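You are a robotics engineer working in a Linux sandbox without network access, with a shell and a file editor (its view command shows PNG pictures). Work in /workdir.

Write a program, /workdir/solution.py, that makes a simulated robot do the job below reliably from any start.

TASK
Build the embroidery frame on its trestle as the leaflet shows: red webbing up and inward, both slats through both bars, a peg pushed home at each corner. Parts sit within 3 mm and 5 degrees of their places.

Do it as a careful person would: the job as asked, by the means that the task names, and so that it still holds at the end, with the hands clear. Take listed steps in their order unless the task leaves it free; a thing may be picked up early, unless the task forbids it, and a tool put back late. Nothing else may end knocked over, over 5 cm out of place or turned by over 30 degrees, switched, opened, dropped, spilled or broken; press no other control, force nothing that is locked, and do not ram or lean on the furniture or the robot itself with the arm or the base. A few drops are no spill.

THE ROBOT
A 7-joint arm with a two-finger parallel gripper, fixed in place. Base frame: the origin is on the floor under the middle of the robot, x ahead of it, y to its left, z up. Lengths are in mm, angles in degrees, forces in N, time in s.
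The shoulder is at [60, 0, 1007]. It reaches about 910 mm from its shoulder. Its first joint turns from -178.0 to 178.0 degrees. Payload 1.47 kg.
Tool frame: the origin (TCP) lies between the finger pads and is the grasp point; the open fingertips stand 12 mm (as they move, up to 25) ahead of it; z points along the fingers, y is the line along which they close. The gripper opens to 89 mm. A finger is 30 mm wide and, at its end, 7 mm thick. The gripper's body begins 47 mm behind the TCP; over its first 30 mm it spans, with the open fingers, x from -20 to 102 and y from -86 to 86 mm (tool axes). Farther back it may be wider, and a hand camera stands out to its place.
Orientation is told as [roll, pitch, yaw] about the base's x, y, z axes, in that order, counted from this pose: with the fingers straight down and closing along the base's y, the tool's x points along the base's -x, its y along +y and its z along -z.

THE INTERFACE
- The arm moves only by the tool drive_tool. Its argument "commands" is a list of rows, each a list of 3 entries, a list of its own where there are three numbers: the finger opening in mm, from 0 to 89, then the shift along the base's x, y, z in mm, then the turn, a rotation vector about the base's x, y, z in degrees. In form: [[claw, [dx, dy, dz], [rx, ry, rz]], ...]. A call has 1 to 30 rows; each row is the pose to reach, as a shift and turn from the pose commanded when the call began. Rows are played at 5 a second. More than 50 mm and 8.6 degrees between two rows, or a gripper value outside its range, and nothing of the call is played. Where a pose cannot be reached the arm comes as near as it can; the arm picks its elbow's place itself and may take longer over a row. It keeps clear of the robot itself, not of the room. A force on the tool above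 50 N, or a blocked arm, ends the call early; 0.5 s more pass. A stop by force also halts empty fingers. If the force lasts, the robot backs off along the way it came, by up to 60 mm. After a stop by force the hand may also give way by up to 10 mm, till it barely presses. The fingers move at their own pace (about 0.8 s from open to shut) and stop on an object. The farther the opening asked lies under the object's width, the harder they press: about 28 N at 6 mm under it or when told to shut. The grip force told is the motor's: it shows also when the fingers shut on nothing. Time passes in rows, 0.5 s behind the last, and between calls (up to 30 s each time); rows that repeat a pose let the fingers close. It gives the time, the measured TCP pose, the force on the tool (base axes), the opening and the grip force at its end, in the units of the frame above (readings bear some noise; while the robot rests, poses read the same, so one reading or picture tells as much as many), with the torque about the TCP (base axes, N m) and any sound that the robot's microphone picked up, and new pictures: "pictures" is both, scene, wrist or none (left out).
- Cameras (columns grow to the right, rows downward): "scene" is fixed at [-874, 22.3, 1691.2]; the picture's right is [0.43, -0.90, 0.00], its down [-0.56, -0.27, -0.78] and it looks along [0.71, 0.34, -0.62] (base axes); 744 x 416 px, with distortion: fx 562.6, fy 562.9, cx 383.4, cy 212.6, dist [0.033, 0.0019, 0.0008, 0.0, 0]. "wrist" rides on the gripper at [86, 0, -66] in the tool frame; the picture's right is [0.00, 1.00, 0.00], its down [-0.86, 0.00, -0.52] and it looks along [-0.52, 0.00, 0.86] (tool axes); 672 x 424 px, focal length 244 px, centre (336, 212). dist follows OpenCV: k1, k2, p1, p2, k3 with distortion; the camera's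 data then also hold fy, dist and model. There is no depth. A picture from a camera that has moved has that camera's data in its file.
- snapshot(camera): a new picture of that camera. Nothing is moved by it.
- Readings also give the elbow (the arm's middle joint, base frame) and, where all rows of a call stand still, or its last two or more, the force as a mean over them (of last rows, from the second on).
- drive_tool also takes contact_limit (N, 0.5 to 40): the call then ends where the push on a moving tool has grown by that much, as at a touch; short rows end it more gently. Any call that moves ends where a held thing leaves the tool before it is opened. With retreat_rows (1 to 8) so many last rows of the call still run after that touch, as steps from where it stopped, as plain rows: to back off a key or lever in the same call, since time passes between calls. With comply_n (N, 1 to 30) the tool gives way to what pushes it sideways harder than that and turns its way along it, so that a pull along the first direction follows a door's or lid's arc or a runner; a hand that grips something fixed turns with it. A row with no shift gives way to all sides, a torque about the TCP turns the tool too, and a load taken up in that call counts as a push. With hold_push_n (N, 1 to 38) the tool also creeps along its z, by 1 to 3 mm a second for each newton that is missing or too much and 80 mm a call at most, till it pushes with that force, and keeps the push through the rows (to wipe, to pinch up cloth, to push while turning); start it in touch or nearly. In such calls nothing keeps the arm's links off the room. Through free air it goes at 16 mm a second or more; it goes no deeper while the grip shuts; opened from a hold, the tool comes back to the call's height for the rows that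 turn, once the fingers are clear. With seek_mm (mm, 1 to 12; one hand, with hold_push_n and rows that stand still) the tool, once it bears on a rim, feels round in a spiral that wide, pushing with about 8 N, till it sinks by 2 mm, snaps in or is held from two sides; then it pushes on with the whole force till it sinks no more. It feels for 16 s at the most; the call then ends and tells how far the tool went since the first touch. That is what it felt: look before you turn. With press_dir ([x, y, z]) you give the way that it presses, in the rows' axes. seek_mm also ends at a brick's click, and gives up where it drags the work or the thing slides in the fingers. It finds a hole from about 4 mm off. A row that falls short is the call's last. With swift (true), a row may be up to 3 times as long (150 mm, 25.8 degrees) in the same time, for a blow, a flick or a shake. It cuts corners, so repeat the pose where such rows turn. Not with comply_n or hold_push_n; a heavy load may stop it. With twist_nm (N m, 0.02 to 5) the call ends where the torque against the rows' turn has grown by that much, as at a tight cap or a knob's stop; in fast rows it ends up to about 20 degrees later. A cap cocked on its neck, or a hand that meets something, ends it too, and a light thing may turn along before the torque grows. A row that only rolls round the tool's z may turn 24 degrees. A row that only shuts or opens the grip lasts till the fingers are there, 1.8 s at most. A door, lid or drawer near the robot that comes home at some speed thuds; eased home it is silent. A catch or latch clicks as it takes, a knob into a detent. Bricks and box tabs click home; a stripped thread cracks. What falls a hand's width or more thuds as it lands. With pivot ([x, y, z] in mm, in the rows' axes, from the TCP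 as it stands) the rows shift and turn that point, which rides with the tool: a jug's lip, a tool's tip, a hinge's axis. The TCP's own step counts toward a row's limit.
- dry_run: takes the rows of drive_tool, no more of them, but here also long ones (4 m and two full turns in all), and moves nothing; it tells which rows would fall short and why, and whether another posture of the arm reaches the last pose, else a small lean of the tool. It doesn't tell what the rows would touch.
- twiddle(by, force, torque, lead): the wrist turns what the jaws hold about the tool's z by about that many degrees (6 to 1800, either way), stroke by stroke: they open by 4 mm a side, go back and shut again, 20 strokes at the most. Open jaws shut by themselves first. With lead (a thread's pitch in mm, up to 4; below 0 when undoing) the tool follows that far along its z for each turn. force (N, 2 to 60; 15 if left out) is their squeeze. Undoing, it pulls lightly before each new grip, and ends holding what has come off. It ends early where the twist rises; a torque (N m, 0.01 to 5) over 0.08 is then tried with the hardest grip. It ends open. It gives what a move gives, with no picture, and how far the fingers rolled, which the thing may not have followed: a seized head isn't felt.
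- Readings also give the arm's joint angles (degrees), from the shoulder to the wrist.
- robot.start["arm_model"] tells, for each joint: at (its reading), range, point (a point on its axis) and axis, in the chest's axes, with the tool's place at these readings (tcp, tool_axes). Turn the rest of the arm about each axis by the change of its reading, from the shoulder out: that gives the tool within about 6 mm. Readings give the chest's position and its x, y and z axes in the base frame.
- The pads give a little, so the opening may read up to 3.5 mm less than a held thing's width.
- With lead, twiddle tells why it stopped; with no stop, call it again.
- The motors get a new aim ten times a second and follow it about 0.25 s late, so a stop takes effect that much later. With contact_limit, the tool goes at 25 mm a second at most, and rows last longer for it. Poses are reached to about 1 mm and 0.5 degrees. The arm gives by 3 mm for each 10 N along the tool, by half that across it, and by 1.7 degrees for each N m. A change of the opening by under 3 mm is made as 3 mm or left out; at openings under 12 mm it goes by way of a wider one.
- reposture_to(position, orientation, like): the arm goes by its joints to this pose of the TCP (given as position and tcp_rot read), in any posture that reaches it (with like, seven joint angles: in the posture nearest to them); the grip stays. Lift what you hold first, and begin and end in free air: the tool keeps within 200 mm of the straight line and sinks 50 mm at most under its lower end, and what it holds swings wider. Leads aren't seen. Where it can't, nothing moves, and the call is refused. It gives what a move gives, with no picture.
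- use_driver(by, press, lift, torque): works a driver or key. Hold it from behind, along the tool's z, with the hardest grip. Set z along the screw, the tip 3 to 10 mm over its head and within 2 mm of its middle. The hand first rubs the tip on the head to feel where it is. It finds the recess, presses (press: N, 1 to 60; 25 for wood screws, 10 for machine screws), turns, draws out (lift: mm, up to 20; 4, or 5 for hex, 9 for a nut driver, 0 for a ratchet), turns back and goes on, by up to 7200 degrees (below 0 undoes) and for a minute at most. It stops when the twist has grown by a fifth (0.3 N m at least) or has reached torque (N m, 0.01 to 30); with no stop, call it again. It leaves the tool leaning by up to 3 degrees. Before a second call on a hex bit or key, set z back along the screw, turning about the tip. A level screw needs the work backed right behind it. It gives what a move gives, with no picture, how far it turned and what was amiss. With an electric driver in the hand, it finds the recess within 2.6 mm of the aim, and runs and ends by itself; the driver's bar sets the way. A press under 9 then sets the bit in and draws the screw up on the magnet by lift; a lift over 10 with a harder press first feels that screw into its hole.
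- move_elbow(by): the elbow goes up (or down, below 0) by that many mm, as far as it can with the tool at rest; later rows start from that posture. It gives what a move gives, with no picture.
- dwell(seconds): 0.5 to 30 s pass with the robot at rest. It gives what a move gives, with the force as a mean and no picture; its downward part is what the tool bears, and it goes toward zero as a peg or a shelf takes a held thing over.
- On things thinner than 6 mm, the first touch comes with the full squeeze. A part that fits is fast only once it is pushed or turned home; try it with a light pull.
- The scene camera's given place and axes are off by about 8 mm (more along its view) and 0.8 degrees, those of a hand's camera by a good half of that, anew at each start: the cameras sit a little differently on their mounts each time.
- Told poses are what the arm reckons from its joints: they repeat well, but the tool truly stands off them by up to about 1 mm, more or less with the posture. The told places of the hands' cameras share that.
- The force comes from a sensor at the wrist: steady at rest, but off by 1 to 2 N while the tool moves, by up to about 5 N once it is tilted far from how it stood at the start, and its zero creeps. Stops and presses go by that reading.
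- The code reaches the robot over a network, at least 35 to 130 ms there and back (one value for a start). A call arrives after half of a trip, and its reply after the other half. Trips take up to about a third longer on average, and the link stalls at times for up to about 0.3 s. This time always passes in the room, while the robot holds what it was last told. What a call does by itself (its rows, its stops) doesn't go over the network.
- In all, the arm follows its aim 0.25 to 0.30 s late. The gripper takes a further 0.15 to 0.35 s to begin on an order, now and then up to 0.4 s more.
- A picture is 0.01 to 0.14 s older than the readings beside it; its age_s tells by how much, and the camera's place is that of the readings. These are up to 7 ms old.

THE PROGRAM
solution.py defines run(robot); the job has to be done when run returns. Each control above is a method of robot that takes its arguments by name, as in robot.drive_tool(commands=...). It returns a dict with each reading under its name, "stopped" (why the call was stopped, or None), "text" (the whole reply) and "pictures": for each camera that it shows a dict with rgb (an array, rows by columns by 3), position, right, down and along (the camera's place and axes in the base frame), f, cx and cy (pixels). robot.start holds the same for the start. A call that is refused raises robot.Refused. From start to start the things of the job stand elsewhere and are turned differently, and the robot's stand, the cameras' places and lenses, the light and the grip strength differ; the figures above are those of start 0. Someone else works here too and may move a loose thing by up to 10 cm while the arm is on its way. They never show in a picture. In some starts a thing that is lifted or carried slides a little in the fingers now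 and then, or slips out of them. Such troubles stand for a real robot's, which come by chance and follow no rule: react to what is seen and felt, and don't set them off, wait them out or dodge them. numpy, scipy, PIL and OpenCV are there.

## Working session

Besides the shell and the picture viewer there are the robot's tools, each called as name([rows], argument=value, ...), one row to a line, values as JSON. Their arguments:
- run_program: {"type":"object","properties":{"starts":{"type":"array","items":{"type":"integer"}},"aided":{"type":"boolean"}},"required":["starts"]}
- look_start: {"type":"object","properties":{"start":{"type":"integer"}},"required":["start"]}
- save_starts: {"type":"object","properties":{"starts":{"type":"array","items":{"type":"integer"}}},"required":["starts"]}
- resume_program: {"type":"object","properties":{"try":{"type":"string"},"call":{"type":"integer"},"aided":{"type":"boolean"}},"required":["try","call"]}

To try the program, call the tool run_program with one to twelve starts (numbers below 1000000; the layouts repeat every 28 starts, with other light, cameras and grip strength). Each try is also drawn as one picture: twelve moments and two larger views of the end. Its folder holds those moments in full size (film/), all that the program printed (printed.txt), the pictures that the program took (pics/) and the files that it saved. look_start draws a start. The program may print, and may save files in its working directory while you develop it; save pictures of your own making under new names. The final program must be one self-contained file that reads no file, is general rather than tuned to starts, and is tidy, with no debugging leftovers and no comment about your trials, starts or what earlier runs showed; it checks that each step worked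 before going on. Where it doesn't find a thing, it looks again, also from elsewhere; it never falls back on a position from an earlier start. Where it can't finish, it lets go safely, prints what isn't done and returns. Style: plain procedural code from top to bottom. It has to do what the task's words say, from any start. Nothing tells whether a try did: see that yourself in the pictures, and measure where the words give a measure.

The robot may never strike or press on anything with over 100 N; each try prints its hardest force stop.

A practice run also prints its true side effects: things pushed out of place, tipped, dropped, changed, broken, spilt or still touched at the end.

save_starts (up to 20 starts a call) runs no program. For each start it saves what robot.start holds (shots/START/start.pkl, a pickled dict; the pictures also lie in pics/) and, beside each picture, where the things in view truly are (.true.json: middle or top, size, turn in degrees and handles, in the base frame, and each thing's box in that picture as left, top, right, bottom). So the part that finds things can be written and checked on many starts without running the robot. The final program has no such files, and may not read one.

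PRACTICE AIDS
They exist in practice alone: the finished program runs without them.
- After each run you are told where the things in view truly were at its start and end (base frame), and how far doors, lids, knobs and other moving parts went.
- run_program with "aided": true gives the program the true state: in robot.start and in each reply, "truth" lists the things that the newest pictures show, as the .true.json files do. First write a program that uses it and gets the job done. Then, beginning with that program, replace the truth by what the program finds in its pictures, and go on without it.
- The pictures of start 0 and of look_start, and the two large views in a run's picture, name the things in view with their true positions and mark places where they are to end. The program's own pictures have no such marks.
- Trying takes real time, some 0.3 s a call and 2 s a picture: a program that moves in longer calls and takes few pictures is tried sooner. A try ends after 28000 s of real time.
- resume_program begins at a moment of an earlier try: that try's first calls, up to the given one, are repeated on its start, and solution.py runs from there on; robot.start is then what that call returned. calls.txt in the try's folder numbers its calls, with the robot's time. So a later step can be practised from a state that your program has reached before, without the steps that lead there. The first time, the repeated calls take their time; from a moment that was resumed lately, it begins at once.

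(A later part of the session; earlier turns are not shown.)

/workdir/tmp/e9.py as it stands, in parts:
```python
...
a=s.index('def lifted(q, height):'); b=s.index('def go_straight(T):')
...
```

```bash
cd /workdir && sed -n 955,1345p solution.py
```

```text
# ---------------------------------------------------------------- holding things

HOVER = 85.0  # how high over a grasp the hand comes and goes


def short_of(T, distance):
    """The tool so far short of pose T on its way down; a slanting hand goes the last stretch along its fingers."""
    along = min(distance, 33) if T[2, 2] > -0.75 else 0
    return shift(z=distance - along) @ T @ shift(z=-along)


def crowding(T, gap, room, wanted):
    """A fault for the hand that comes to pose T and leaves again; it grows as the hand has less room than wanted."""
    body, tips = np.split(hand(gap), [len(HAND)])
    body = np.vstack([T @ body, T @ shift(z=-30) @ body, short_of(T, 60) @ body])
    free = min(clearance(np.vstack([body, T @ tips, short_of(T, 30) @ tips]), room),
               clearance(body, blocks([(S["frame"], TABLE)])) - 5)
    return 8 * max(0.0, 1 - free / wanted) ** 2 + (20 if free < 0 else 0)


def tried_before(T):
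    """A fault for a grasp that has failed already."""
    return 3.0 * sum(distance < 10 and angle < 8 for distance, angle in (apart(T, old) for old in S["failed"]))


def on_trestle(P):
    x, y, _ = (inv(S["frame"]) @ P)[:3, 3]
    return abs(x) < 175 and abs(y) < 170


def urgency(P):
    """A bonus for a part that has fallen onto the trestle or onto other things."""
    return 8 * on_trestle(P) + (0 if P[2, 3] < S["frame"][2, 3] + 18 else 3)


def covering(kind, P):
    """The things that may hide some of this loose part from above, as (pose, shape)."""
    if kind == "slat" or P[2, 3] < S["frame"][2, 3] + 18:
        return list(S["built"].values()) + [(T, BLOCK) for T in S["loose"]["block"]]
    return []


def pick(kind, P, grasp, gap, width, leeway):
    """Takes the part at pose P, with the tool at the pose grasp in the part's frame."""
    expected, shape, covers = P, SHAPES[kind], covering(kind, P)
    set_claw(gap)
    S["failed"].append(P @ grasp)
    travel(short_of(P @ grasp, HOVER))
    for height in (33, 0):
        view = look()
        if shows(view, P, shape, covers):
            P, share = fit([view], shape, P, leeway, reach=10 if height else 6, covers=covers)
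            if share < 0.5:
                raise Mishap("the %s is no longer where it was" % kind)
        T = short_of(P @ grasp, height)
        move(T, limit=4, step=5 if height else 3)
        if apart(S["tool"], T)[0] > (5 if kind == "slat" else 3.5):
            raise Mishap("the fingers met something above the %s" % kind)
    set_claw(0)
    if not -3.5 < S["gap"] - width < (7 if kind == "peg" else 1.5):
        raise Mishap("the %s isn't between the fingers" % kind)
    S["failed"].pop()
    pose = inv(S["tool"]) @ P
    pose[1, 3] = inv(grasp)[1, 3]
    S["held"] = {"kind": kind, "shape": shape, "pose": pose, "width": S["gap"], "from": P}
    S["loose"][kind] = [T for T in S["loose"][kind] if apart(T, expected)[0] > 1]


def held_pose():
    return S["tool"] @ S["held"]["pose"]


def measure_held(view, leeway, covers=()):
    """Sees how the held part sits in the fingers now; it may have slid, swung or rolled."""
    held, pad = S["held"], shift(z=finger_tip(S["gap"]) - 8)
    enough, slides, swings, rolls = {"bar": (0.88, (0, -7, 7), (0, -4, 4), (0, -8, 8, -16, 16)),
                                     "slat": (0.88, (0, -7, 7), (0, -4, 4), (0,)),
                                     "peg": (0.65, (0,), (0, -10, 10, -20, 20), (0,))}[held["kind"]]
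    guesses = [view["tool"] @ shift(x, 0, z) @ pad @ turn(roll, swing) @ inv(pad) @ held["pose"]
               for x, swing, z, roll in itertools.product(slides, swings, (0, 4), rolls)]
    T, share = best_fit([view], held["shape"], guesses, leeway, enough, reach=10, covers=covers)
    if share < 0.35:
        raise Mishap("the %s has shifted in the fingers" % held["kind"])
    held["pose"] = inv(view["tool"]) @ T
    return T


def carrying(T):
    """The tool's pose when the held part has pose T."""
    return T @ inv(S["held"]["pose"])


def bring(T, point=(0, 0, 0)):
    """Brings the held part to pose T, with this point of it placed most exactly."""
    move(carrying(T))
    miss = apply(T, point) - apply(held_pose(), point)
    if np.linalg.norm(miss) > 0.6:
        move(shift(*miss) @ S["tool"])


def frame_seen(view, covers=()):
    """The trestle's pose as this picture shows it."""
    T, share = fit([view], TRESTLE, S["frame"], [0.7, 0.7, 0.3, 0.02, 0.02, 0.15], reach=4,
                   covers=list(S["built"].values()) + list(covers))
    return T if share > 0.5 else S["frame"]


def set_down(P):
    """Lays the held part down with pose P and takes the hand away."""
    travel(carrying(shift(z=70) @ P))
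    move(carrying(shift(z=15) @ P), limit=4, step=5)
    move(carrying(shift(z=-1) @ P), limit=3, step=1.5)
    withdraw(S["gap"] + 7)


def lay_aside(ways, regrip=None):
    """Lays the held part down on a free place to the right of the trestle, and gives its pose there.

    Each way is (fault, a pose that tells how the part is turned, its height over
    the table). regrip gives, for a pose of the part, the grasp that is to follow.
    """
    shape, room, plans = S["held"]["shape"], above_table(obstacles()), []
    corners = np.vstack([corners for corners, _, _ in shape])
    for (fault, lying, height), x, y, yaw in itertools.product(
            ways, range(160, 340, 30), range(-100, 101, 50), range(0, 360, 30)):
        P = shift(x, y) @ turn(z=yaw) @ turn(*rotvec(lying))
        spread = apply(P, corners)
        P = S["frame"] @ shift(z=height - spread[:, 2].min()) @ P
        possible = abs(spread[:, 1]).max() < 168 and carrying(P)[2, 2] < -0.2
        free = clearance(blocks([(P, shape)]), room) if possible else 0
        if free > 12:
            poses = [carrying(P)] + ([regrip(P)] if regrip else [])
            tight = [crowding(T, S["gap"] + 10, room, 10) for T in poses]
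            total = fault + sum(tight) + max(0, 35 - free) / 5 + abs(y) / 100 + apart(P, held_pose())[1] / 90
            plans += [(total, poses, P)] if tight[0] < 20 else []
    P = easiest(plans)[1]
    if P is None:
        raise Mishap("there is no room to lay the %s down" % S["held"]["kind"])
    set_down(P)
    return P


# ---------------------------------------------------------------- the bars

def bar_place(side):
    """A bar's pose in its pockets, in the trestle's frame; its webbing points inward."""
    return shift(BAR_X * side, 0, LEVEL) @ turn(z=90 + 90 * side)


def bar_roll(P):
    """By how many degrees the face that lies on top is turned from the webbing's face."""
    return max((0, 90, 180, -90), key=lambda roll: (P @ turn(y=roll))[2, 2])


def plan_bar(bars):
    """Which bar goes to which side, and how it is gripped: from above, near its middle.

    A bar that isn't the right way up, or can't get to its pockets, has no side.
    """
    plans = []
    free = [side for side in SIDES if BAR_NAMES[side] not in S["built"]]
    for P in bars:
        room, roll = obstacles(but=P), bar_roll(P)
        middle, width = {0: (4.5, 37), 90: (-0.5, 29), 180: (0, 28), -90: (0.5, 29)}[roll]
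        for along, yaw, tilt, spare in itertools.product((0, -25, 25, -50, 50), (90, -90), (0, -15, 15), (17, 8)):
            grasp = (turn(y=roll) @ tool_pose((middle, along, BAR_HALF), yaw, tilt)
                     @ shift(z=11 + abs(tilt) / 5 - finger_tip(width)))
            fault = (crowding(P @ grasp, width + spare, room, 3) + tried_before(P @ grasp) - urgency(P)
                     + abs(along) / 25 + abs(tilt) / 15 + (17 - spare) / 12)
            hover = shift(z=HOVER) @ P @ grasp
            plans.append((fault + 12, [hover], (P, grasp, width + spare, width, None)))
            for side in free if roll == 0 else []:
                goal = S["frame"] @ bar_place(side)
                blocked = 50 * (clearance(blocks([(shift(z=12) @ goal, BAR)]), room) < 0)
                plans.append((fault + blocked + apart(P, goal)[1] / 180 + crowding(goal @ grasp, 54, room, 4),
                              [hover, goal @ grasp], (P, grasp, width + spare, width, side)))
    plan = easiest(plans)[1]
    if plan is None:
        raise Mishap("no bar is within reach")
    return plan


def turn_bar_up(roll):
    """Lays the held bar down tipped past its edge, so that it drops onto the next face, toward upright."""
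    tipped = [(0, turn(y=np.sign(roll) * 53 - roll), 0)] if roll else []
    lay_aside(tipped + [(15, turn(y=-roll), 0)])


def seat_bar(side):
    """Lowers the held bar into its two pockets."""
    leeway = [1, 3, 2, 2, 4, 0.4]
    travel(carrying(shift(z=75) @ S["frame"] @ bar_place(side)))
    measure_held(look(), leeway)
    bring(shift(z=22) @ S["frame"] @ bar_place(side))
    for x, y in ((0, 0), (0, 0), (1.2, 0), (-1.2, 0), (0, 1.2), (0, -1.2)):
        view = look()
        T = measure_held(view, leeway)
        goal = frame_seen(view, [(T, BAR)]) @ bar_place(side)
        bring(goal @ shift(x, y, 14))
        move(shift(z=-16) @ S["tool"], limit=7, step=2)
        if (inv(goal) @ held_pose())[2, 3] < 3.5:
            return
        rise(12)
    raise Mishap("the bar doesn't sink into its pockets")


def out_of_place(view, name, goal, shape):
    """How far any corner of a bar or slat is from where it should be, as the picture shows it."""
    others = [thing for other, thing in S["built"].items() if other != name]
    goal = frame_seen(view, [(goal, shape)]) @ inv(S["frame"]) @ goal
    T, share = fit([view], shape, goal, [1.5, 1.5, 1, 0.4, 0.4, 0.3], reach=4, covers=others)
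    return abs(apply(inv(goal) @ T, shape[0][0]) - shape[0][0]).max() if share > 0.55 else np.inf


def lay_bar():
    """Takes a bar to its pockets; one that has rolled over is first turned toward upright."""
    P, grasp, gap, width, side = plan_bar(survey("bar"))
    pick("bar", P, grasp, gap, width, [5, 5, 2, 1, 1, 2])
    rise(100)
    if side is None:
        return turn_bar_up(bar_roll(P))
    seat_bar(side)
    withdraw(54)
    view = look_from(apply(S["frame"], [40 * side, -20, 260]), heading(S["frame"][:3, 1]))
    if out_of_place(view, BAR_NAMES[side], S["frame"] @ bar_place(side), BAR) > 2.5:
        raise Mishap("the %s doesn't sit in its pockets" % BAR_NAMES[side])
    mark_built(BAR_NAMES[side], bar_place(side), BAR)


# ---------------------------------------------------------------- the slats

SLAT_TIP = (150, 0, 0)


def slat_place(row, way):
    """A slat's pose in the finished frame; its x runs the way it is pushed, to the right if way is 1."""
    return shift(0, SLAT_Y * row, LEVEL) @ turn(z=90 - 90 * way)


def slat_grasp(along, tilt=0, depth=7.5):
    """The tool on a slat's edges, with the camera looking toward the leading tip."""
    T = tool_pose((along, 0, 0), 180, tilt) @ shift(x=15 * np.sign(tilt) * min(1, abs(tilt) / 25))
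    return T @ shift(z=(-depth - apply(T, fingers(24)[0][0])[:, 2].min()) / T[2, 2])


def plan_slat(slats, row):
    """Which slat is taken, by which end it leads, how it is gripped, and from which side it goes in.

    A slat that has to be laid down and gripped anew has no side.
    """
    plans = []
    for P, end in itertools.product(slats, (0, 180)):
        room, P = obstacles(but=P), P @ turn(z=end)
        starts = {way: S["frame"] @ slat_place(row, way) @ shift(x=-286) for way in SIDES}
        starts = {way: T for way, T in starts.items() if clearance(blocks([(T, SLAT)]), room) > 4}
        for along, tilt, depth in itertools.product((-10, 10, 30, -40, -70), (0, 10, 20, -10, -20), (7.5, 3.2)):
            grasp = slat_grasp(along, tilt, depth)
            fault = (crowding(P @ grasp, 34, room, 2) + tried_before(P @ grasp) - urgency(P)
                     + abs(along + 10) / 15 + abs(tilt) / 7 + (7.5 - depth) / 2)
            hover = shift(z=HOVER) @ P @ grasp
            plans.append((fault + 18, [hover], (P, grasp, None)))
            for way, start in starts.items() if along > -50 else []:
                plans.append((fault + crowding(start @ grasp, 24, room, 8) + 1.5 * (way < 0),
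                              [hover, start @ shift(-4, 0, 65) @ grasp], (P, grasp, way)))
    plan = easiest(plans)[1]
    if plan is None:
        raise Mishap("no slat is within reach")
    return plan


def slat_position(goal):
    """How far along its line the held slat is from its place."""
    return (inv(goal) @ held_pose())[0, 3]


def slide(goal, until, step=4.0):
    """Pushes the held slat along its line. Tells whether it went."""
    return move(shift(*goal[:3, 0] * (until - slat_position(goal))) @ S["tool"], limit=6, step=step)


def draw_out():
    """Pulls the held slat's end out of a mortise, if it has been left hanging in one."""
    T = held_pose()
    for end in SIDES:
        (x, y, z), middle = apply(inv(S["frame"]) @ T, [[150 * end, 0, 0], [0, 0, 0]])
        if abs(x) < 128 and abs(middle[0]) > 180 and abs(abs(y) - SLAT_Y) < 10 and abs(z - LEVEL) < 10:
            move(shift(*T[:3, 0] * end * (abs(x) - 138)) @ S["tool"], limit=8, step=4)


def enter_mortise(row, way, mouth):
    """Puts the held slat's tip into the mortise whose mouth lies this far along its line."""
    before, bars = mouth - 157, [S["built"][name] for name in BAR_NAMES.values()]
    for y, z in ((0, 0), (0, 0), (0, 1.8), (0, -1.8), (2.5, 0), (-2.5, 0), (0, 3.5), (0, -3.5)):
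        view = look()
        T = measure_held(view, [3, 0.5, 1.5, 1, 1.5, 0.4], covers=bars[::way][:mouth > 0])
        goal = frame_seen(view, [(T, SLAT)]) @ slat_place(row, way)
        bring(goal @ shift(before, y, z), SLAT_TIP)
        if slide(goal, before + 20, step=1.5):
            return goal
        slide(goal, before - 2)
    raise Mishap("the slat doesn't find its mortise")


def let_slat_go():
    """Takes the hand away from the slat, and gives the slat's pose."""
    T = held_pose()
    withdraw(34)
    return T


def begin_slat(row):
    """Takes a slat and pushes it through the first bar. Gives its pose, or None if it was only laid aside."""
    P, grasp, way = plan_slat(survey("slat"), row)
    pick("slat", P, grasp, 34, 24, [5, 5, 2, 1, 1, 2])
    draw_out()
    rise(90)
    if way is None:
        lay_aside([(0, np.eye(4), 0)])
        return None
    goal = S["frame"] @ slat_place(row, way)
    travel(carrying(goal @ shift(-290, 0, 65)))
    measure_held(look(), [3, 0.5, 1.5, 1, 1.5, 0.4])
    bring(goal @ shift(x=-286))
    goal = enter_mortise(row, way, -BAR_X - BAR_HALF)
    S["held"]["from"] = None
    S["begun"].add(SLAT_NAMES[row])
    front = max(apply(inv(S["held"]["pose"]), corners)[:, 0].max() for corners, _, _ in fingers(24)[:4])
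    if not slide(goal, -BAR_X - BAR_HALF - 4 - front):
        raise Mishap("the slat sticks in the first bar")
    return let_slat_go()


def find_threaded(row):
    """The pose of the slat that reaches through a bar in this row, or None if there is none."""
    bars, line = [S["built"][name] for name in BAR_NAMES.values()], S["frame"] @ slat_place(row, 1)
    set_claw(89)
    view = look_from(apply(line, [0, -60 * row, 250]), heading(line[:3, 1]))
    pattern = [("part", 3.5, [((-150, 150), (-11, 11), 1)] + [((152 * i, 190 * i), (-11, 11), -1) for i in SIDES])]
    T = search(view, line, (230, 9), pattern, [-2, 0, 2], covers=bars)[0][1]
    T, share = best_fit([view], SLAT, [T @ shift(x) for x in (0, -10, 10, -20, 20)], [8, 2, 2, 0.5, 2, 1],
                        reach=6, covers=bars)
    at, aside, height = (inv(line) @ T)[:3, 3]
    if share < 0.55 or abs(at) > 200 or abs(aside) > 8 or abs(height) > 12:
        return None
    return T @ turn(z=180 * (at > 0))


def push_on(row, way, T):
    """Takes the threaded slat between the bars and pushes it on, as far as the fingers have room."""
    goal, bars = S["frame"] @ slat_place(row, way), [S["built"][name] for name in BAR_NAMES.values()]
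    at = (inv(goal) @ T)[0, 3]
    along = np.clip(at / 2, -67, 67) - at
    pick("slat", T, slat_grasp(along), 34, 24, [2, 1, 1, 0.3, 1, 0.7])
    S["held"]["from"], until = None, min(0, 69 - along)
    if at < -48:
        measure_held(look(), [2, 0.5, 1, 1, 1, 0.4], bars)
        if not move(carrying(goal @ shift(x=min(until, max(at, -63)))), limit=8, step=4):
            raise Mishap("the slat sticks in the first bar")
        if until < -42:
            return let_slat_go()
        enter_mortise(row, way, BAR_X - BAR_HALF)
    if not slide(goal, until):
        raise Mishap("the slat sticks in the bars")
    view = look()
    T = measure_held(view, [2, 0.5, 1, 1, 1, 0.4], bars)
    goal = frame_seen(view, [(T, SLAT)]) @ slat_place(row, way)
    if abs(slat_position(goal) - until) > 0.6:
        slide(goal, until, step=1)
    return let_slat_go()


def thread_slat(row):
    """Pushes a slat through both bars, till its outer holes lie under theirs."""
    T = find_threaded(row) if SLAT_NAMES[row] in S["begun"] else None
    if T is None:
        S["begun"].discard(SLAT_NAMES[row])
        T = begin_slat(row)
    if T is None:
        return
    way = 1 if T[:3, 0] @ S["frame"][:3, 0] > 0 else -1
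    for _ in range(4):
        T = push_on(row, way, T)
        view = look()
        T, share = fit([view], SLAT, T, [4, 1, 1, 0.5, 1, 0.7], reach=10, covers=list(S["built"].values()))
        off = (inv(frame_seen(view, [(T, SLAT)]) @ slat_place(row, way)) @ T)[:3, 3]
        if share > 0.6 and abs(off[0]) < 1.2 and abs(off).max() < 2.5:
            return mark_built(SLAT_NAMES[row], slat_place(row, 1), SLAT)
    raise Mishap("the %s isn't in its place" % SLAT_NAMES[row])
```

```bash
cd /workdir && sed -n 1345,1750p solution.py
```

```text
# ---------------------------------------------------------------- the pegs

PEG_POINT = (0, 0, -42)


def peg_place(corner, out=0.0, yaw=0.0):
    """A peg's pose in the trestle's frame, when it stands out by so much from being home."""
    return shift(BAR_X * corner[0], SLAT_Y * corner[1], LEVEL + BAR_HALF + PEG_HEAD / 2 + out) @ turn(z=yaw)


def low_grasp(point, under, yaw, tilt, width, aside=0.0, roll=0.0):
    """The tool with a point between its pads, near their low corner, and its fingertips so far under the point."""
    low_corner = np.sign(tilt) * max(0, 15 - 3.2 / max(1e-3, np.sin(np.radians(abs(tilt)))))
    T = tool_pose(point, yaw, tilt) @ turn(x=roll) @ shift(x=low_corner + aside)
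    lowest = min(apply(T, corners)[:, 2].min() for corners, _, _ in fingers(width)[:2])
    return T @ shift(z=(max(S["frame"][2, 3] + 0.3, point[2] - under) - lowest) / T[2, 2])


def peg_grasps(P):
    """Ways to grip a peg, the best first: (fault, tool pose, width, whether it can go straight to its hole).

    A lying peg is gripped across its head, from end to end or across its shaft.
    """
    back, (head, middle, shaft) = heading(P[:3, 2]), apply(P, np.outer([0, -17, -31], UP))
    if upright(P):
        grasps = []
        for tilt, yaw in itertools.product((0, 15, -15, 28), range(0, 360, 30)):
            T = tool_pose(head, back + yaw, tilt) @ shift(z=6 - finger_tip(15))
            # The fingers should close square to the peg, and the camera see it from the side.
            x, y, z = (inv(T) @ P)[:3, 2]
            grasps.append((abs(tilt) / 20 + 15 * abs(y) + max(0, heading([-z, x]) - 5) / 8, T, 15, True))
        return sorted(grasps, key=lambda grasp: grasp[0])
    level = abs(P[2, 2]) < 0.12
    under = 10 if level and head[2] < S["frame"][2, 3] + 10 else 6.5
    grasps = [(abs(tilt + 20) / 10, low_grasp(head, under, back, tilt, 15), 15, P[2, 2] > -0.12)
              for tilt in (-18, -25, -10)]
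    stances = [(tilt, 0) for tilt in (-20, 0, 12, 22, 30, 36, 45, 54)]
    stances += [(0, -1), (0, 1), (8, -0.7), (45, -0.3), (54, -0.3), (62, -0.25)]
    for yaw, (tilt, side) in itertools.product((back, back + 180), stances):
        fault = 4 + abs(tilt) / 30 + abs(side) / 2
        for skew in (0, -20, 20, -40, 40, -55, 55):
            for extra, point, width, aside in ((0, head, 15, 11), (1.5, shaft, 6, 7)):
                T = low_grasp(point, under, yaw + skew, tilt, width, aside * side)
                grasps.append((fault + extra + abs(skew) / 6, T, width, False))
        for skew in (0, -10, 10) if level else ():
            T = low_grasp(middle, under, yaw + 90 + skew, tilt, 50, (9.5 - abs(skew) / 4) * side)
            grasps.append((fault + 1 + abs(skew) / 10, T, 50, False))
    return sorted(grasps, key=lambda grasp: grasp[0])


def plan_peg(P, now=None):
    """The fault of the best way to grip a peg at pose P, and that way if there is one.

    The peg may still lie elsewhere now.
    """
    others = above_table(obstacles(but=P if now is None else now))
    room, best, plan = np.vstack([others, blocks([(P, PEG)])]), 28, None
    for fault, T, width, direct in peg_grasps(P):
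        # The fingers mustn't straddle anything else.
        if fault < best and clearance(T @ hand(width), others) > 0 and clearance(T @ hand(0), others) > -width / 6:
            plans = [(fault + abs(12 - spare) / 6 + crowding(T, width + spare, room, 3) + tried_before(T),
                      [T, short_of(T, HOVER)], (inv(P) @ T, width + spare, width, direct)) for spare in (12, 7, 22)]
            best, plan = easiest(plans, best, plan)
    return best, plan


def troubles(P):
    """How often something has failed near the peg at pose P."""
    return sum(apart(P, T)[0] < 40 for T in S["failed"])


def teal_covered(views, T):
    """How many more pixels of the pegs' colour than of others a peg with pose T covers in the pictures."""
    total = 0
    for view in views:
        mask = np.zeros(view["rgb"].shape[:2], np.uint8)
        for corners, _, _ in PEG:
            paint(mask, view, T, corners)
        total += (2 * colours(view)["teal"][mask > hidden(view)] - 1).sum()
    return total


def eyes_on(P):
    """Places for the camera over a peg: the less of it the frame hides and the steeper the view, the earlier."""
    spots, inward = apply(P, np.outer([5, 0, -5, -20, -35], UP)), heading(S["frame"][:3, 3] - P[:3, 3])
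    pieces = [apply(T, corners) for T, shape in [S["fixed"][2], *S["built"].values()]
              for corners, _, facing in shape if facing is None]
    eyes = [P[:3, 3] + apply(turn(z=inward + yaw), [out, 0, 190 + out / 8])
            for out, count in ((0, 1), (70, 6), (170, 12)) for yaw in np.arange(count) * 360 / count]
    return sorted(eyes, key=lambda eye: np.any([behind(spots, eye, piece) for piece in pieces], axis=0).sum()
                  + tried_before(shift(*eye)))


def look_at(P, eye):
    """A picture from this place, with the hand turned so that its fingers don't hide the part at pose P."""
    toward = P[:3, 3] - eye
    aside = (bearing(eye) - heading(toward) + 180) % 360 - 180
    return look_from(eye, heading(toward) + np.clip(aside, -65, 65) if np.hypot(*toward[:2]) > 100 else None)


def triangulate_peg(view, P):
    """The pose of a peg that may lean or lie on other things, from this picture and one from another side."""
    pixel, table = project(view, P, [[0, 0, 0]]), S["frame"][2, 3]
    heads = [on_plane(view, pixel, table + z)[0] for z in np.arange(7.5, 105, 4)]
    views = [view, look_at(P, next(eye for eye in eyes_on(P) if apart(shift(*eye), camera(view))[0] > 55))]
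    fits = [fit(views, PEG, P, peg_leeway(P), reach=4, covers=covering("peg", P))]
    for pitch in [*range(-90, 50, 15), 90] if fits[0][1] < 0.9 else ():
        poses = peg_poses(heads, pitch)
        T = likeliest_peg(views, poses[(poses @ [*PEG_POINT, 1])[:, 2] > table - 4])
        T, share = fit(views, PEG, T, [4, 4, 4, 8, 8, 0.01], reach=6)
        if share > max(0.45, fits[0][1]):
            fits.append((T, share))
    return max(fits, key=lambda result: teal_covered(views, result[0]) * (0.5 + result[1]))[0]


def inspect_peg(P):
    """The peg near pose P as seen from close by."""
    set_claw(89)
    eye = eyes_on(P)[0]
    view = look_at(P, eye)
    for i, old in enumerate(S["loose"]["block"]):
        T, share = fit([view], BLOCK, old, [3, 3, 0.5, 0.1, 0.1, 2])
        S["loose"]["block"][i] = T if share > 0.6 else old
    seen = sorted(find_pegs(view), key=lambda T: apart(T, P)[0])
    S["loose"]["peg"] = seen + [T for T in S["loose"]["peg"] if apart(T, P)[0] > 1
                                and all(apart(T, other)[0] > 14 for other in seen)]
    if not seen:
        S["failed"] += [P, shift(*eye)]
        raise Mishap("the peg is no longer where it was")
    P, share = fit([view], PEG, seen[0], peg_leeway(seen[0]), reach=4)
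    if share < 0.7 or on_trestle(P) or troubles(P):
        P = triangulate_peg(view, P)
    S["loose"]["peg"][0] = P
    return P


def plan_rake(P):
    """Where the shut fingers begin and end to push a peg along its length, and where that leaves the peg."""
    room, plans = above_table(obstacles(but=P)), []
    stances = [(180, 0, 0), (180, 15, 0), (180, 30, 0), (0, 0, 0), (0, -15, 0)]
    stances += [(yaw, 0, roll) for yaw in (0, 180) for roll in (-28, 28)]
    for (way, rear), distance in itertools.product(((1, -42), (-1, 8)), (40, 70, 110)):
        toward = heading(way * P[:3, 2])
        forward = turn(z=toward)[:3, 0]
        goal = shift(*forward * distance) @ P
        swept = blocks([(shift(*forward * along) @ P, PEG) for along in np.linspace(0, distance, 5)])
        if clearance(swept, room) < -3 or (inv(S["frame"]) @ goal)[1, 3] < -150:
            continue
        then = distance / 40 + plan_peg(goal, P)[0]
        for (yaw, tilt, roll), aside in itertools.product(stances, range(-9, 10, 3)):
            point = apply(P, [0, 0, rear]) + apply(turn(z=toward), [-22, aside, 0])
            start = low_grasp(point, 5.5, toward + yaw, tilt, 0, roll=roll)
            poses = [shift(*forward * along) @ start for along in np.linspace(0, distance + abs(rear) + 5, 4)]
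            fault = max(crowding(T, 0, room, 2) for T in poses) + tried_before(start)
            if fault < 20:
                plans.append((then + fault + abs(tilt + roll) / 30 + abs(aside) / 6, [start, poses[-1]],
                              (start, poses[-1], goal)))
    plan = easiest(plans)[1]
    if plan is None:
        S["failed"].append(P)
        raise Mishap("a peg is out of reach")
    return plan


def rake_peg(P):
    """Pushes a peg that is too hemmed in to be gripped to a better place."""
    start, end, goal = plan_rake(P)
    S["failed"].append(start)
    set_claw(0)
    travel(shift(z=HOVER) @ start)
    move(start, limit=4, step=3)
    if apart(S["tool"], start)[0] > 3.5:
        raise Mishap("the fingers met something beside the peg")
    move(end, limit=5, step=5)
    withdraw(0)
    S["loose"]["peg"] = [goal if T is P else T for T in S["loose"]["peg"]]
    return goal


def free_peg():
    """Draws the held peg out sideways, if something is in the way of lifting it."""
    T, held = held_pose(), S["held"]
    if held["width"] < 16.5:
        # In so narrow a grip, a peg that was taken askew has swung square to the fingers.
        pivot = shift(*apply(T, [0, 0, -31 if held["width"] < 10 else 0]))
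        skew = (heading(S["tool"][:3, 1]) - heading(T[:3, 2])) % 180 - 90
        held["pose"] = inv(S["tool"]) @ pivot @ turn(z=skew) @ inv(pivot) @ T
    room, ways = above_table(obstacles()), []
    for distance, yaw in itertools.product((0, 15, 30, 50), range(0, 360, 20)):
        way = turn(z=yaw)[:3, 0] * distance + 2 * UP
        poses = [shift(*way / 2) @ S["tool"]] + [shift(*way + z * UP) @ S["tool"] for z in range(0, 70, 10)]
        ways.append((distance / 25 + max(0, 2 - hand_clearance(poses, room).min()), way))
    move(shift(*min(ways, key=lambda way: way[0])[1]) @ S["tool"], limit=5, step=4)


def lift_peg():
    """Lifts the held peg slowly, till it is clear of the things around it."""
    poses = [shift(z=z) @ S["tool"] for z in range(60, 121, 15)]
    move(poses[np.minimum(hand_clearance(poses, obstacles()), 25).argmax()], step=10)
    if S["gap"] < 16.5:
        # The peg is round, so its x may be taken as the line along which the fingers close.
        held, spin = S["held"], turn(z=(heading(S["held"]["pose"][1]) + 90) % 180 - 90)
        held["pose"], held["from"] = held["pose"] @ spin, held["from"] @ spin


def plan_corner():
    """Which corner the held peg goes to, from which side, and how deep the fingers let it in."""
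    room, own, plans = obstacles(), hand(S["gap"] + 10), []
    for corner, yaw in itertools.product(PEG_NAMES, range(0, 360, 15)):
        if PEG_NAMES[corner] not in S["built"]:
            for out in (8, 12, 16, 19, 22):
                T = carrying(S["frame"] @ peg_place(corner, out, yaw))
                if clearance(T @ own, room) > 1:
                    fault = out / 8 + 5 * (clearance(T @ own[:len(HAND)], room) < 15) - corner[1]
                    plans.append((fault, [T, shift(z=65) @ T], (corner, yaw, out)))
                    break
    plan = easiest(plans)[1]
    if plan is None:
        raise Mishap("the peg can't reach a corner in this grip")
    return plan


def hole_seen(view, corner):
    """The trestle's pose as the bar at this corner shows it in the picture."""
    place = bar_place(corner[0])
    pegs = [(held_pose(), PEG)] + [thing for name, thing in S["built"].items() if name in PEG_NAMES.values()]
    T, share = fit([view], BAR, S["frame"] @ place, [1.5, 1.5, 0.4, 0.1, 0.1, 0.2], reach=6, covers=pegs)
    return T @ inv(place) if share > 0.5 else S["frame"]


def insert_peg(corner, yaw, out):
    """Puts the held peg's point into the hole at a corner and lowers it as far as the fingers allow."""
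    beside = S["frame"] @ shift(y=20 * corner[1])  # here the point shows against plain wood
    leeway = [*0.5 + 3 * abs(S["held"]["from"][2, :3]), 4, 1.5, 0.01]  # it slides mostly the way it was lifted
    travel(carrying(beside @ peg_place(corner, 60, yaw)))
    for x, y in ((0, 0), (0, 0), (1.5, 0), (-1.5, 0), (0, 1.5), (0, -1.5)):
        move(carrying(beside @ peg_place(corner, 46, yaw)))
        measure_held(look(), leeway)
        S["begun"].add(PEG_NAMES[corner])
        bring(S["frame"] @ peg_place(corner, 43, yaw), PEG_POINT)
        frame = hole_seen(look(), corner)
        bring(frame @ shift(x, y) @ peg_place(corner, 38, yaw), PEG_POINT)
        move(shift(z=out - 38) @ S["tool"], limit=10, step=1.2)
        height = (inv(frame @ peg_place(corner)) @ held_pose())[2, 3]
        if height < 26:
            return withdraw(27)
        rise(46 - height)
    raise Mishap("the peg doesn't find its hole")


def see_peg(view, corner):
    """How far the peg at a corner stands out from being home; infinity if there is none."""
    fits = [fit([view], PEG[:1], S["frame"] @ peg_place(corner, out), [1, 1, 3, 1, 1, 0.01], reach=4)
            for out in (0, 6, 12, 18, 24)]
    T, share = max(fits, key=lambda result: result[1])
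    return (inv(S["frame"] @ peg_place(corner)) @ T)[2, 3] if share > 0.55 else np.inf


def press_peg(corner):
    """Pushes the peg at a corner home with the shut fingers."""
    name, top = PEG_NAMES[corner], apply(S["frame"] @ peg_place(corner), [0, 0, PEG_HEAD / 2])
    room, plans = obstacles(), []
    for yaw, tilt in itertools.product(range(0, 360, 30), (0, 8, 16)):
        T = tool_pose(top, yaw, tilt) @ shift(z=-finger_tip(0))
        plans.append((tilt / 4 + crowding(T, 0, room, 12), [T], T))
    T = easiest(plans)[1]
    if T is None:
        raise Mishap("the %s is out of reach" % name)
    set_claw(0)
    travel(shift(z=70) @ T)
    move(shift(z=45) @ T)
    out = see_peg(look(), corner)
    for _ in range(3):
        if out > 30:
            S["begun"].discard(name)
            raise Mishap("the %s isn't in its hole" % name)
        move(shift(z=out + 5) @ T)
        move(shift(z=-24) @ T, limit=30, step=1.5)
        felt = S["tool"][2, 3] - T[2, 3]
        move(shift(z=45) @ T)
        out = see_peg(look(), corner)
        if felt < 1.5 and out < 2:
            rise(50)
            return mark_built(name, peg_place(corner), PEG)
    raise Mishap("the %s doesn't go home" % name)


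def fit_peg():
    """Takes the handiest peg to a corner; one that is awkward to grip is first laid on a better place."""
    for corner, name in PEG_NAMES.items():
        if name in S["begun"]:
            return press_peg(corner)
    P = min(survey("peg"), key=lambda T: plan_peg(T)[0] - urgency(T) + 8 * troubles(T))
    for _ in range(3):
        P = inspect_peg(P)
        plan = plan_peg(P)[1]
        if plan is None:
            P = rake_peg(P)
            continue
        grasp, gap, width, direct = plan
        pick("peg", P, grasp, gap, width, peg_leeway(P))
        if not upright(P):
            free_peg()
        lift_peg()
        if direct and S["gap"] < 16.5:
            corner, yaw, out = plan_corner()
            insert_peg(corner, yaw, out)
            return press_peg(corner)
        # One that stood on its head may be let go with its point still raised; it then falls flat.
        ways = [(0, turn(x=90), 0)] + [(4, turn(x=125 * side), 0) for side in SIDES if P[2, 2] < -0.3]
        P = lay_aside(ways, lambda P: low_grasp(P[:3, 3], 10, heading(P[:3, 2]), -18, 15))
        S["loose"]["peg"].append(P)


# ---------------------------------------------------------------- the job

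def let_go():
    """Puts down what the hand holds, where it was taken if that can be done, and takes the hand clear."""
    held = S["held"]
    if held and held["from"] is not None:
        P, held["from"] = held["from"], None
        rise(40)
        return set_down(P)
    if S["claw"] == 0 and S["gap"] > 3:
        move(shift(z=S["frame"][2, 3] - S["tool"][2, 3]) @ S["tool"], limit=3, step=2)
    withdraw(S["gap"] + 10)


def check_frame():
    """Looks at the parts that have been placed, and gives the names of those that no picture shows in place."""
    doubted = list(S["built"])
    set_claw(89)
    for eye in ((0, -20, 280), (-70, -60, 250), (70, 30, 250)):
        if doubted:
            view = look_from(apply(S["frame"], eye), heading(S["frame"][:3, 1]))
            fine = [name for corner, name in PEG_NAMES.items() if name in doubted and see_peg(view, corner) < 4]
            fine += [name for name in doubted if name not in PEG_NAMES.values()
                     and out_of_place(view, name, *S["built"][name]) < 3]
            doubted = [name for name in doubted if name not in fine]
    return doubted


def reopen(name):
    """Counts a part as missing again, unless a later part locks it where it is."""
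    row = name.split()[0]
    later = [other for other in [*S["built"], *S["begun"]]
             if name.endswith("bar") and other.endswith("slat")
             or name.endswith("slat") and other.endswith("peg") and other.startswith(row)]
    if not later:
        del S["built"][name]
        S["begun"].add(name)


def next_step():
    """Works on the first part that is still missing."""
    name = missing()[0]
    if name in BAR_NAMES.values():
        lay_bar()
    elif name in SLAT_NAMES.values():
        thread_slat(-1 if name == SLAT_NAMES[-1] else 1)
    else:
        fit_peg()


def run(robot):
    """Builds the frame step by step; after a mishap it lets go, looks at the work and goes on from there."""
    S.clear()
    S.update(robot=robot, found=False, held=None, claw=89.0, built={}, begun=set(), failed=[],
             loose={"bar": [], "slat": [], "peg": [], "block": []})
    learn_arm(robot.start)
    note(robot.start)
    S["lens"] = apply(inv(S["tool"]), robot.start["pictures"]["wrist"]["position"])
    upset, doubted, fewest, setbacks = False, [], len(missing()), 0
    while setbacks < 12:
        try:
            if upset:
                let_go()
            if not S["found"]:
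                find_trestle()
            if upset or not missing():
                doubted = check_frame()
                for name in reversed(doubted):
                    reopen(name)
            upset = False
            if not missing():
                break
            next_step()
        except (Mishap, robot.Refused) as trouble:
            print("Trying again: %s" % trouble)
            upset = True
        setbacks = 0 if len(missing()) < fewest else setbacks + 1
        fewest = min(fewest, len(missing()))
    for _ in range(3):
        try:
            if upset:
                let_go()
            upset = False
        except (Mishap, robot.Refused):
            continue
    undone = missing() + [name for name in doubted if name in S["built"]]
    print("Not seen in place: %s." % ", ".join(undone) if undone else "The frame is built.")
```

```bash
cd /workdir && awk 'length>120{print FILENAME": "FNR": "length}' solution.py; python3 - <<'E'
import ast,re
src=open('solution.py').read()
t=ast.parse(src)
names=[n.name for n in t.body if isinstance(n,(ast.FunctionDef,ast.ClassDef))]
for n in t.body:
    if isinstance(n,ast.Assign):
        for x in ast.walk(n.targets[0]):
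            if isinstance(x,ast.Name): names.append(x.id)
for n in names:
    if len(re.findall(r'\b'+n+r'\b',src))<2: print('unused',n)
for f in t.body:
    if isinstance(f,ast.FunctionDef):
        st={x.id for x in ast.walk(f) if isinstance(x,ast.Name) and isinstance(x.ctx,ast.Store)}|{a.arg for a in f.args.args}
        ld={x.id for x in ast.walk(f) if isinstance(x,ast.Name) and isinstance(x.ctx,ast.Load)}
        if st-ld-{'_'}: print(f.name,st-ld-{'_'})
E
grep -n "open(\|truth\|pickle\|import" solution.py; cp solution.py solution_final_3.py
```

```text
6:import contextlib
7:import itertools
9:import cv2
10:import numpy as np
11:from scipy.spatial import ConvexHull
12:from scipy.spatial.transform import Rotation
1688:def reopen(name):
1728:                    reopen(name)
```

run_program(starts=[1020,1021,1022,1023,1024,1025,1026,1027,1028,1029])

```text
start 1020: the program ran to its end; ended at 661 s after 407 calls; force stops 0; side effects: none; picture: runs/044_start1020/film.png
truly, at the start (base frame, mm): frame bar middle [209.0, 581.0, 755.0], turned -10.0 degrees; frame slat middle [-285.0, 566.0, 755.0], turned 97.0 degrees; frame bar middle [290.0, 586.0, 755.0], turned 0.0 degrees; frame slat middle [-221.0, 574.0, 755.0], turned 97.0 degrees; corner peg middle [358.0, 443.0, 747.0], turned 39.0 degrees; corner peg middle [345.0, 550.0, 747.0], turned -172.0 degrees; corner peg middle [334.0, 620.0, 747.0], turned 179.0 degrees; corner peg middle [459.0, 634.0, 747.0], turned -176.0 degrees; corner peg block middle [380.0, 586.0, 755.0], turned 0.0 degrees
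truly, at the end (base frame, mm): frame bar middle [105.0, 586.0, 789.0], turned 180.0 degrees; frame slat middle [0.0, 687.0, 787.0], turned 0.0 degrees; frame bar middle [-105.0, 586.0, 789.0], turned 0.0 degrees; frame slat middle [0.0, 487.0, 787.0], turned 0.0 degrees; corner peg middle [110.0, 686.0, 793.0], turned -119.0 degrees; corner peg middle [-109.0, 487.0, 793.0], turned -164.0 degrees; corner peg middle [110.0, 487.0, 793.0], turned -27.0 degrees; corner peg middle [-110.0, 687.0, 793.0], turned -91.0 degrees; slat rest middle [-253.0, 570.0, 746.0], turned 7.0 degrees; leaflet middle [-104.0, 894.0, 873.0], turned -10.0 degrees; corner peg block middle [380.0, 586.0, 755.0], turned 0.0 degrees
Trying again: the peg has slipped out of the fingers
The frame is built.

start 1021: the program ran to its end; ended at 892 s after 536 calls; force stops 0; side effects: none; picture: runs/044_start1021/film.png
truly, at the start (base frame, mm): frame bar middle [219.0, 576.0, 755.0], turned -1.0 degrees; frame slat middle [-289.0, 509.0, 755.0], turned 84.0 degrees; frame bar middle [277.0, 558.0, 755.0], turned -2.0 degrees; frame slat middle [-225.0, 502.0, 755.0], turned 84.0 degrees; corner peg middle [333.0, 438.0, 747.0], turned 21.0 degrees; corner peg middle [482.0, 490.0, 747.0], turned -64.0 degrees; corner peg middle [380.0, 508.0, 770.0], turned 0.0 degrees; corner peg middle [363.0, 648.0, 747.0], turned -128.0 degrees; corner peg block middle [380.0, 486.0, 755.0], turned 0.0 degrees
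truly, at the end (base frame, mm): frame bar middle [-105.0, 487.0, 789.0], turned 0.0 degrees; frame slat middle [0.0, 586.0, 787.0], turned 0.0 degrees; frame bar middle [106.0, 486.0, 789.0], turned 180.0 degrees; frame slat middle [0.0, 386.0, 787.0], turned 180.0 degrees; corner peg middle [110.0, 386.0, 793.0], turned 16.0 degrees; corner peg middle [-110.0, 587.0, 793.0], turned -90.0 degrees; corner peg middle [110.0, 586.0, 793.0], turned 145.0 degrees; corner peg middle [-109.0, 386.0, 793.0], turned -106.0 degrees; slat rest middle [-257.0, 505.0, 746.0], turned -6.0 degrees; leaflet middle [-103.0, 830.0, 873.0], turned 15.0 degrees; corner peg block middle [380.0, 486.0, 755.0], turned 0.0 degrees
Trying again: the bar has slipped out of the fingers
Trying again: the bar has slipped out of the fingers
Trying again: the bar has slipped out of the fingers
Trying again: the bar has slipped out of the fingers
Trying again: no slat is within reach
Trying again: the slat has slipped out of the fingers
The frame is built.

start 1022: the program ran to its end; ended at 598 s after 376 calls; force stops 0; side effects: none; picture: runs/044_start1022/film.png
truly, at the start (base frame, mm): frame bar middle [322.0, 531.0, 755.0], turned 0.0 degrees; frame slat middle [-208.0, 509.0, 755.0], turned 96.0 degrees; frame bar middle [380.0, 501.0, 755.0], turned -1.0 degrees; frame slat middle [-145.0, 516.0, 755.0], turned 96.0 degrees; corner peg middle [568.0, 392.0, 747.0], turned -148.0 degrees; corner peg middle [423.0, 498.0, 747.0], turned -172.0 degrees; corner peg middle [583.0, 566.0, 747.0], turned -61.0 degrees; corner peg middle [388.0, 745.0, 747.0], turned 180.0 degrees
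truly, at the end (base frame, mm): frame bar middle [-5.0, 536.0, 789.0], turned 0.0 degrees; frame slat middle [101.0, 636.0, 787.0], turned 180.0 degrees; frame bar middle [206.0, 536.0, 789.0], turned 180.0 degrees; frame slat middle [101.0, 436.0, 787.0], turned 180.0 degrees; corner peg middle [211.0, 636.0, 793.0], turned 61.0 degrees; corner peg middle [-9.0, 636.0, 793.0], turned 30.0 degrees; corner peg middle [-10.0, 437.0, 793.0], turned -35.0 degrees; corner peg middle [211.0, 436.0, 793.0], turned -75.0 degrees; slat rest middle [-176.0, 513.0, 746.0], turned 6.0 degrees; leaflet middle [83.0, 820.0, 873.0], turned 5.0 degrees; corner peg block middle [479.0, 513.0, 755.0], turned 0.0 degrees
The frame is built.

start 1023: the program ran to its end; ended at 631 s after 401 calls; force stops 0; side effects: none; picture: runs/044_start1023/film.png
truly, at the start (base frame, mm): frame bar middle [549.0, 376.0, 755.0], turned -60.0 degrees; frame slat middle [240.0, 645.0, 755.0], turned 57.0 degrees; frame bar middle [584.0, 231.0, 755.0], turned -46.0 degrees; frame slat middle [294.0, 610.0, 755.0], turned 57.0 degrees; corner peg middle [589.0, 6.0, 747.0], turned 9.0 degrees; corner peg middle [669.0, 79.0, 747.0], turned 19.0 degrees; corner peg middle [800.0, 214.0, 747.0], turned -25.0 degrees; corner peg middle [708.0, 391.0, 747.0], turned 145.0 degrees; slat rest middle [267.0, 628.0, 746.0], turned -33.0 degrees
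truly, at the end (base frame, mm): frame bar middle [305.0, 524.0, 789.0], turned -45.0 degrees; frame slat middle [450.0, 521.0, 787.0], turned 135.0 degrees; frame bar middle [454.0, 376.0, 789.0], turned 135.0 degrees; frame slat middle [309.0, 379.0, 787.0], turned 135.0 degrees; corner peg middle [231.0, 456.0, 793.0], turned 34.0 degrees; corner peg middle [528.0, 444.0, 793.0], turned -156.0 degrees; corner peg middle [373.0, 598.0, 793.0], turned 67.0 degrees; corner peg middle [387.0, 302.0, 793.0], turned -90.0 degrees; slat rest middle [267.0, 628.0, 746.0], turned -33.0 degrees; leaflet middle [705.0, 617.0, 873.0], turned -40.0 degrees; corner peg block middle [648.0, 181.0, 755.0], turned -45.0 degrees
Trying again: the slat sticks in the bars
The frame is built.

start 1024: the program ran to its end; ended at 981 s after 594 calls; force stops 0; side effects: none; picture: runs/044_start1024/film.png
truly, at the start (base frame, mm): frame bar middle [475.0, 366.0, 755.0], turned -43.0 degrees; frame slat middle [79.0, 712.0, 755.0], turned 42.0 degrees; frame bar middle [537.0, 321.0, 755.0], turned -41.0 degrees; frame slat middle [121.0, 665.0, 755.0], turned 42.0 degrees; corner peg middle [499.0, 104.0, 747.0], turned -154.0 degrees; corner peg middle [603.0, 146.0, 747.0], turned 151.0 degrees; corner peg middle [630.0, 264.0, 770.0], turned -38.0 degrees; corner peg middle [708.0, 165.0, 747.0], turned 163.0 degrees
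truly, at the end (base frame, mm): frame bar middle [269.0, 560.0, 789.0], turned -45.0 degrees; frame slat middle [415.0, 557.0, 787.0], turned 135.0 degrees; frame bar middle [418.0, 411.0, 789.0], turned 135.0 degrees; frame slat middle [273.0, 415.0, 787.0], turned -45.0 degrees; corner peg middle [337.0, 634.0, 793.0], turned -134.0 degrees; corner peg middle [195.0, 492.0, 793.0], turned 105.0 degrees; corner peg middle [492.0, 479.0, 793.0], turned -128.0 degrees; corner peg middle [351.0, 338.0, 793.0], turned -2.0 degrees; slat rest middle [100.0, 688.0, 746.0], turned -48.0 degrees; leaflet middle [640.0, 670.0, 873.0], turned -30.0 degrees; corner peg block middle [618.0, 246.0, 755.0], turned -37.0 degrees
Trying again: the bar has slipped out of the fingers
Trying again: the peg has slipped out of the fingers
Trying again: the peg has slipped out of the fingers
Trying again: the peg is no longer where it was
Trying again: the peg is no longer where it was
Trying again: the peg has slipped out of the fingers
Trying again: the fingers met something above the peg
Trying again: the peg has slipped out of the fingers
The frame is built.

start 1025: the program ran to its end; ended at 716 s after 458 calls; force stops 0; side effects: none; picture: runs/044_start1025/film.png
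truly, at the start (base frame, mm): frame bar middle [585.0, 397.0, 755.0], turned -41.0 degrees; frame slat middle [217.0, 657.0, 755.0], turned 27.0 degrees; frame bar middle [655.0, 322.0, 755.0], turned -39.0 degrees; frame slat middle [246.0, 600.0, 755.0], turned 27.0 degrees; corner peg middle [628.0, 91.0, 747.0], turned -118.0 degrees; corner peg middle [565.0, 139.0, 747.0], turned -82.0 degrees; corner peg middle [713.0, 96.0, 747.0], turned 7.0 degrees; corner peg middle [785.0, 309.0, 747.0], turned 57.0 degrees
truly, at the end (base frame, mm): frame bar middle [340.0, 560.0, 789.0], turned -45.0 degrees; frame slat middle [485.0, 557.0, 787.0], turned -45.0 degrees; frame bar middle [489.0, 411.0, 789.0], turned 135.0 degrees; frame slat middle [344.0, 415.0, 787.0], turned -45.0 degrees; corner peg middle [408.0, 635.0, 793.0], turned 90.0 degrees; corner peg middle [563.0, 479.0, 793.0], turned -165.0 degrees; corner peg middle [422.0, 338.0, 793.0], turned 97.0 degrees; corner peg middle [266.0, 493.0, 793.0], turned -30.0 degrees; slat rest middle [231.0, 629.0, 746.0], turned -63.0 degrees; leaflet middle [722.0, 649.0, 873.0], turned -48.0 degrees; corner peg block middle [683.0, 217.0, 755.0], turned -45.0 degrees
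Trying again: the bar has slipped out of the fingers
Trying again: the peg has slipped out of the fingers
The frame is built.

start 1026: the program ran to its end; ended at 568 s after 358 calls; force stops 0; side effects: none; picture: runs/044_start1026/film.png
truly, at the start (base frame, mm): frame bar middle [441.0, 289.0, 755.0], turned -41.0 degrees; frame slat middle [60.0, 677.0, 755.0], turned 36.0 degrees; frame bar middle [516.0, 259.0, 755.0], turned -49.0 degrees; frame slat middle [98.0, 626.0, 755.0], turned 36.0 degrees; corner peg middle [580.0, 57.0, 747.0], turned 108.0 degrees; corner peg middle [629.0, 211.0, 770.0], turned -52.0 degrees; corner peg middle [664.0, 238.0, 770.0], turned -52.0 degrees; corner peg middle [513.0, 161.0, 747.0], turned 2.0 degrees; corner peg block middle [646.0, 224.0, 755.0], turned -52.0 degrees; leaflet middle [609.0, 619.0, 873.0], turned -33.0 degrees
truly, at the end (base frame, mm): frame bar middle [383.0, 376.0, 789.0], turned 135.0 degrees; frame slat middle [379.0, 522.0, 787.0], turned 135.0 degrees; frame bar middle [234.0, 525.0, 789.0], turned -45.0 degrees; frame slat middle [238.0, 379.0, 787.0], turned -45.0 degrees; corner peg middle [161.0, 458.0, 793.0], turned 61.0 degrees; corner peg middle [457.0, 444.0, 793.0], turned 123.0 degrees; corner peg middle [302.0, 599.0, 793.0], turned -91.0 degrees; corner peg middle [316.0, 302.0, 793.0], turned 30.0 degrees; slat rest middle [79.0, 652.0, 746.0], turned -54.0 degrees; leaflet middle [609.0, 619.0, 873.0], turned -33.0 degrees
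Trying again: the bar is no longer where it was
The frame is built.

start 1027: the program ran to its end; ended at 740 s after 447 calls; force stops 0; side effects: none; picture: runs/044_start1027/film.png
truly, at the start (base frame, mm): frame bar middle [514.0, 311.0, 755.0], turned -41.0 degrees; frame slat middle [182.0, 627.0, 755.0], turned 51.0 degrees; frame bar middle [571.0, 252.0, 755.0], turned -52.0 degrees; frame slat middle [232.0, 587.0, 755.0], turned 51.0 degrees; corner peg middle [669.0, 71.0, 747.0], turned 60.0 degrees; corner peg middle [470.0, 97.0, 747.0], turned -123.0 degrees; corner peg middle [597.0, 186.0, 747.0], turned 145.0 degrees; corner peg middle [802.0, 215.0, 747.0], turned 12.0 degrees; corner peg block middle [648.0, 181.0, 755.0], turned -45.0 degrees; leaflet middle [657.0, 636.0, 873.0], turned -33.0 degrees
truly, at the end (base frame, mm): frame bar middle [304.0, 525.0, 789.0], turned -45.0 degrees; frame slat middle [450.0, 521.0, 787.0], turned 135.0 degrees; frame bar middle [454.0, 376.0, 789.0], turned 135.0 degrees; frame slat middle [308.0, 380.0, 787.0], turned 135.0 degrees; corner peg middle [372.0, 599.0, 793.0], turned 75.0 degrees; corner peg middle [528.0, 443.0, 793.0], turned -44.0 degrees; corner peg middle [231.0, 458.0, 793.0], turned 89.0 degrees; corner peg middle [387.0, 302.0, 793.0], turned -31.0 degrees; slat rest middle [207.0, 607.0, 746.0], turned -39.0 degrees; leaflet middle [657.0, 636.0, 873.0], turned -33.0 degrees; corner peg block middle [648.0, 181.0, 755.0], turned -45.0 degrees
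Trying again: the peg has slipped out of the fingers
The frame is built.

start 1028: the program ran to its end; ended at 1005 s after 626 calls; force stops 0; side effects: hw pin0 on the floor; picture: runs/044_start1028/film.png
truly, at the start (base frame, mm): frame bar middle [565.0, 379.0, 755.0], turned -57.0 degrees; frame slat middle [216.0, 640.0, 755.0], turned 39.0 degrees; frame bar middle [633.0, 318.0, 755.0], turned -45.0 degrees; frame slat middle [257.0, 591.0, 755.0], turned 39.0 degrees; corner peg middle [479.0, 140.0, 747.0], turned 119.0 degrees; corner peg middle [672.0, 61.0, 747.0], turned 153.0 degrees; corner peg middle [605.0, 208.0, 747.0], turned -34.0 degrees; corner peg middle [799.0, 230.0, 747.0], turned -82.0 degrees
truly, at the end (base frame, mm): frame bar middle [304.0, 525.0, 789.0], turned -45.0 degrees; frame slat middle [450.0, 521.0, 787.0], turned 135.0 degrees; frame bar middle [454.0, 376.0, 789.0], turned 135.0 degrees; frame slat middle [308.0, 379.0, 787.0], turned -45.0 degrees; corner peg middle [386.0, 302.0, 793.0], turned -123.0 degrees; corner peg middle [372.0, 599.0, 793.0], turned 119.0 degrees; corner peg middle [527.0, 443.0, 793.0], turned -134.0 degrees
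Trying again: the slat sticks in the bars
Trying again: the peg has slipped out of the fingers
Trying again: the peg has slipped out of the fingers
Trying again: no loose peg is to be seen
Trying again: no loose peg is to be seen
Trying again: no loose peg is to be seen
Trying again: no loose peg is to be seen
Trying again: no loose peg is to be seen
Trying again: no loose peg is to be seen
Trying again: no loose peg is to be seen
Trying again: no loose peg is to be seen
Trying again: no loose peg is to be seen
Trying again: no loose peg is to be seen
Trying again: no loose peg is to be seen
Trying again: no loose peg is to be seen
Not seen in place: near left peg.

start 1029: the program ran to its end; ended at 688 s after 435 calls; force stops 0; side effects: none; picture: runs/044_start1029/film.png
truly, at the start (base frame, mm): frame bar middle [476.0, 312.0, 755.0], turned 142.0 degrees; frame slat middle [92.0, 684.0, 755.0], turned 70.0 degrees; frame bar middle [548.0, 280.0, 755.0], turned -45.0 degrees; frame slat middle [152.0, 663.0, 755.0], turned 70.0 degrees; corner peg middle [538.0, 120.0, 747.0], turned -115.0 degrees; corner peg middle [695.0, 183.0, 747.0], turned 129.0 degrees; corner peg middle [626.0, 251.0, 770.0], turned -51.0 degrees; corner peg middle [743.0, 357.0, 747.0], turned 84.0 degrees; corner peg block middle [608.0, 237.0, 755.0], turned -51.0 degrees
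truly, at the end (base frame, mm): frame bar middle [418.0, 411.0, 789.0], turned 135.0 degrees; frame slat middle [414.0, 557.0, 787.0], turned 135.0 degrees; frame bar middle [269.0, 560.0, 789.0], turned -45.0 degrees; frame slat middle [273.0, 415.0, 787.0], turned -45.0 degrees; corner peg middle [337.0, 634.0, 793.0], turned -118.0 degrees; corner peg middle [350.0, 338.0, 793.0], turned -2.0 degrees; corner peg middle [492.0, 478.0, 793.0], turned 45.0 degrees; corner peg middle [196.0, 493.0, 793.0], turned 52.0 degrees; slat rest middle [122.0, 674.0, 746.0], turned -20.0 degrees; leaflet middle [588.0, 680.0, 873.0], turned -31.0 degrees; corner peg block middle [608.0, 237.0, 755.0], turned -51.0 degrees
Trying again: the bar is no longer where it was
The frame is built.
```

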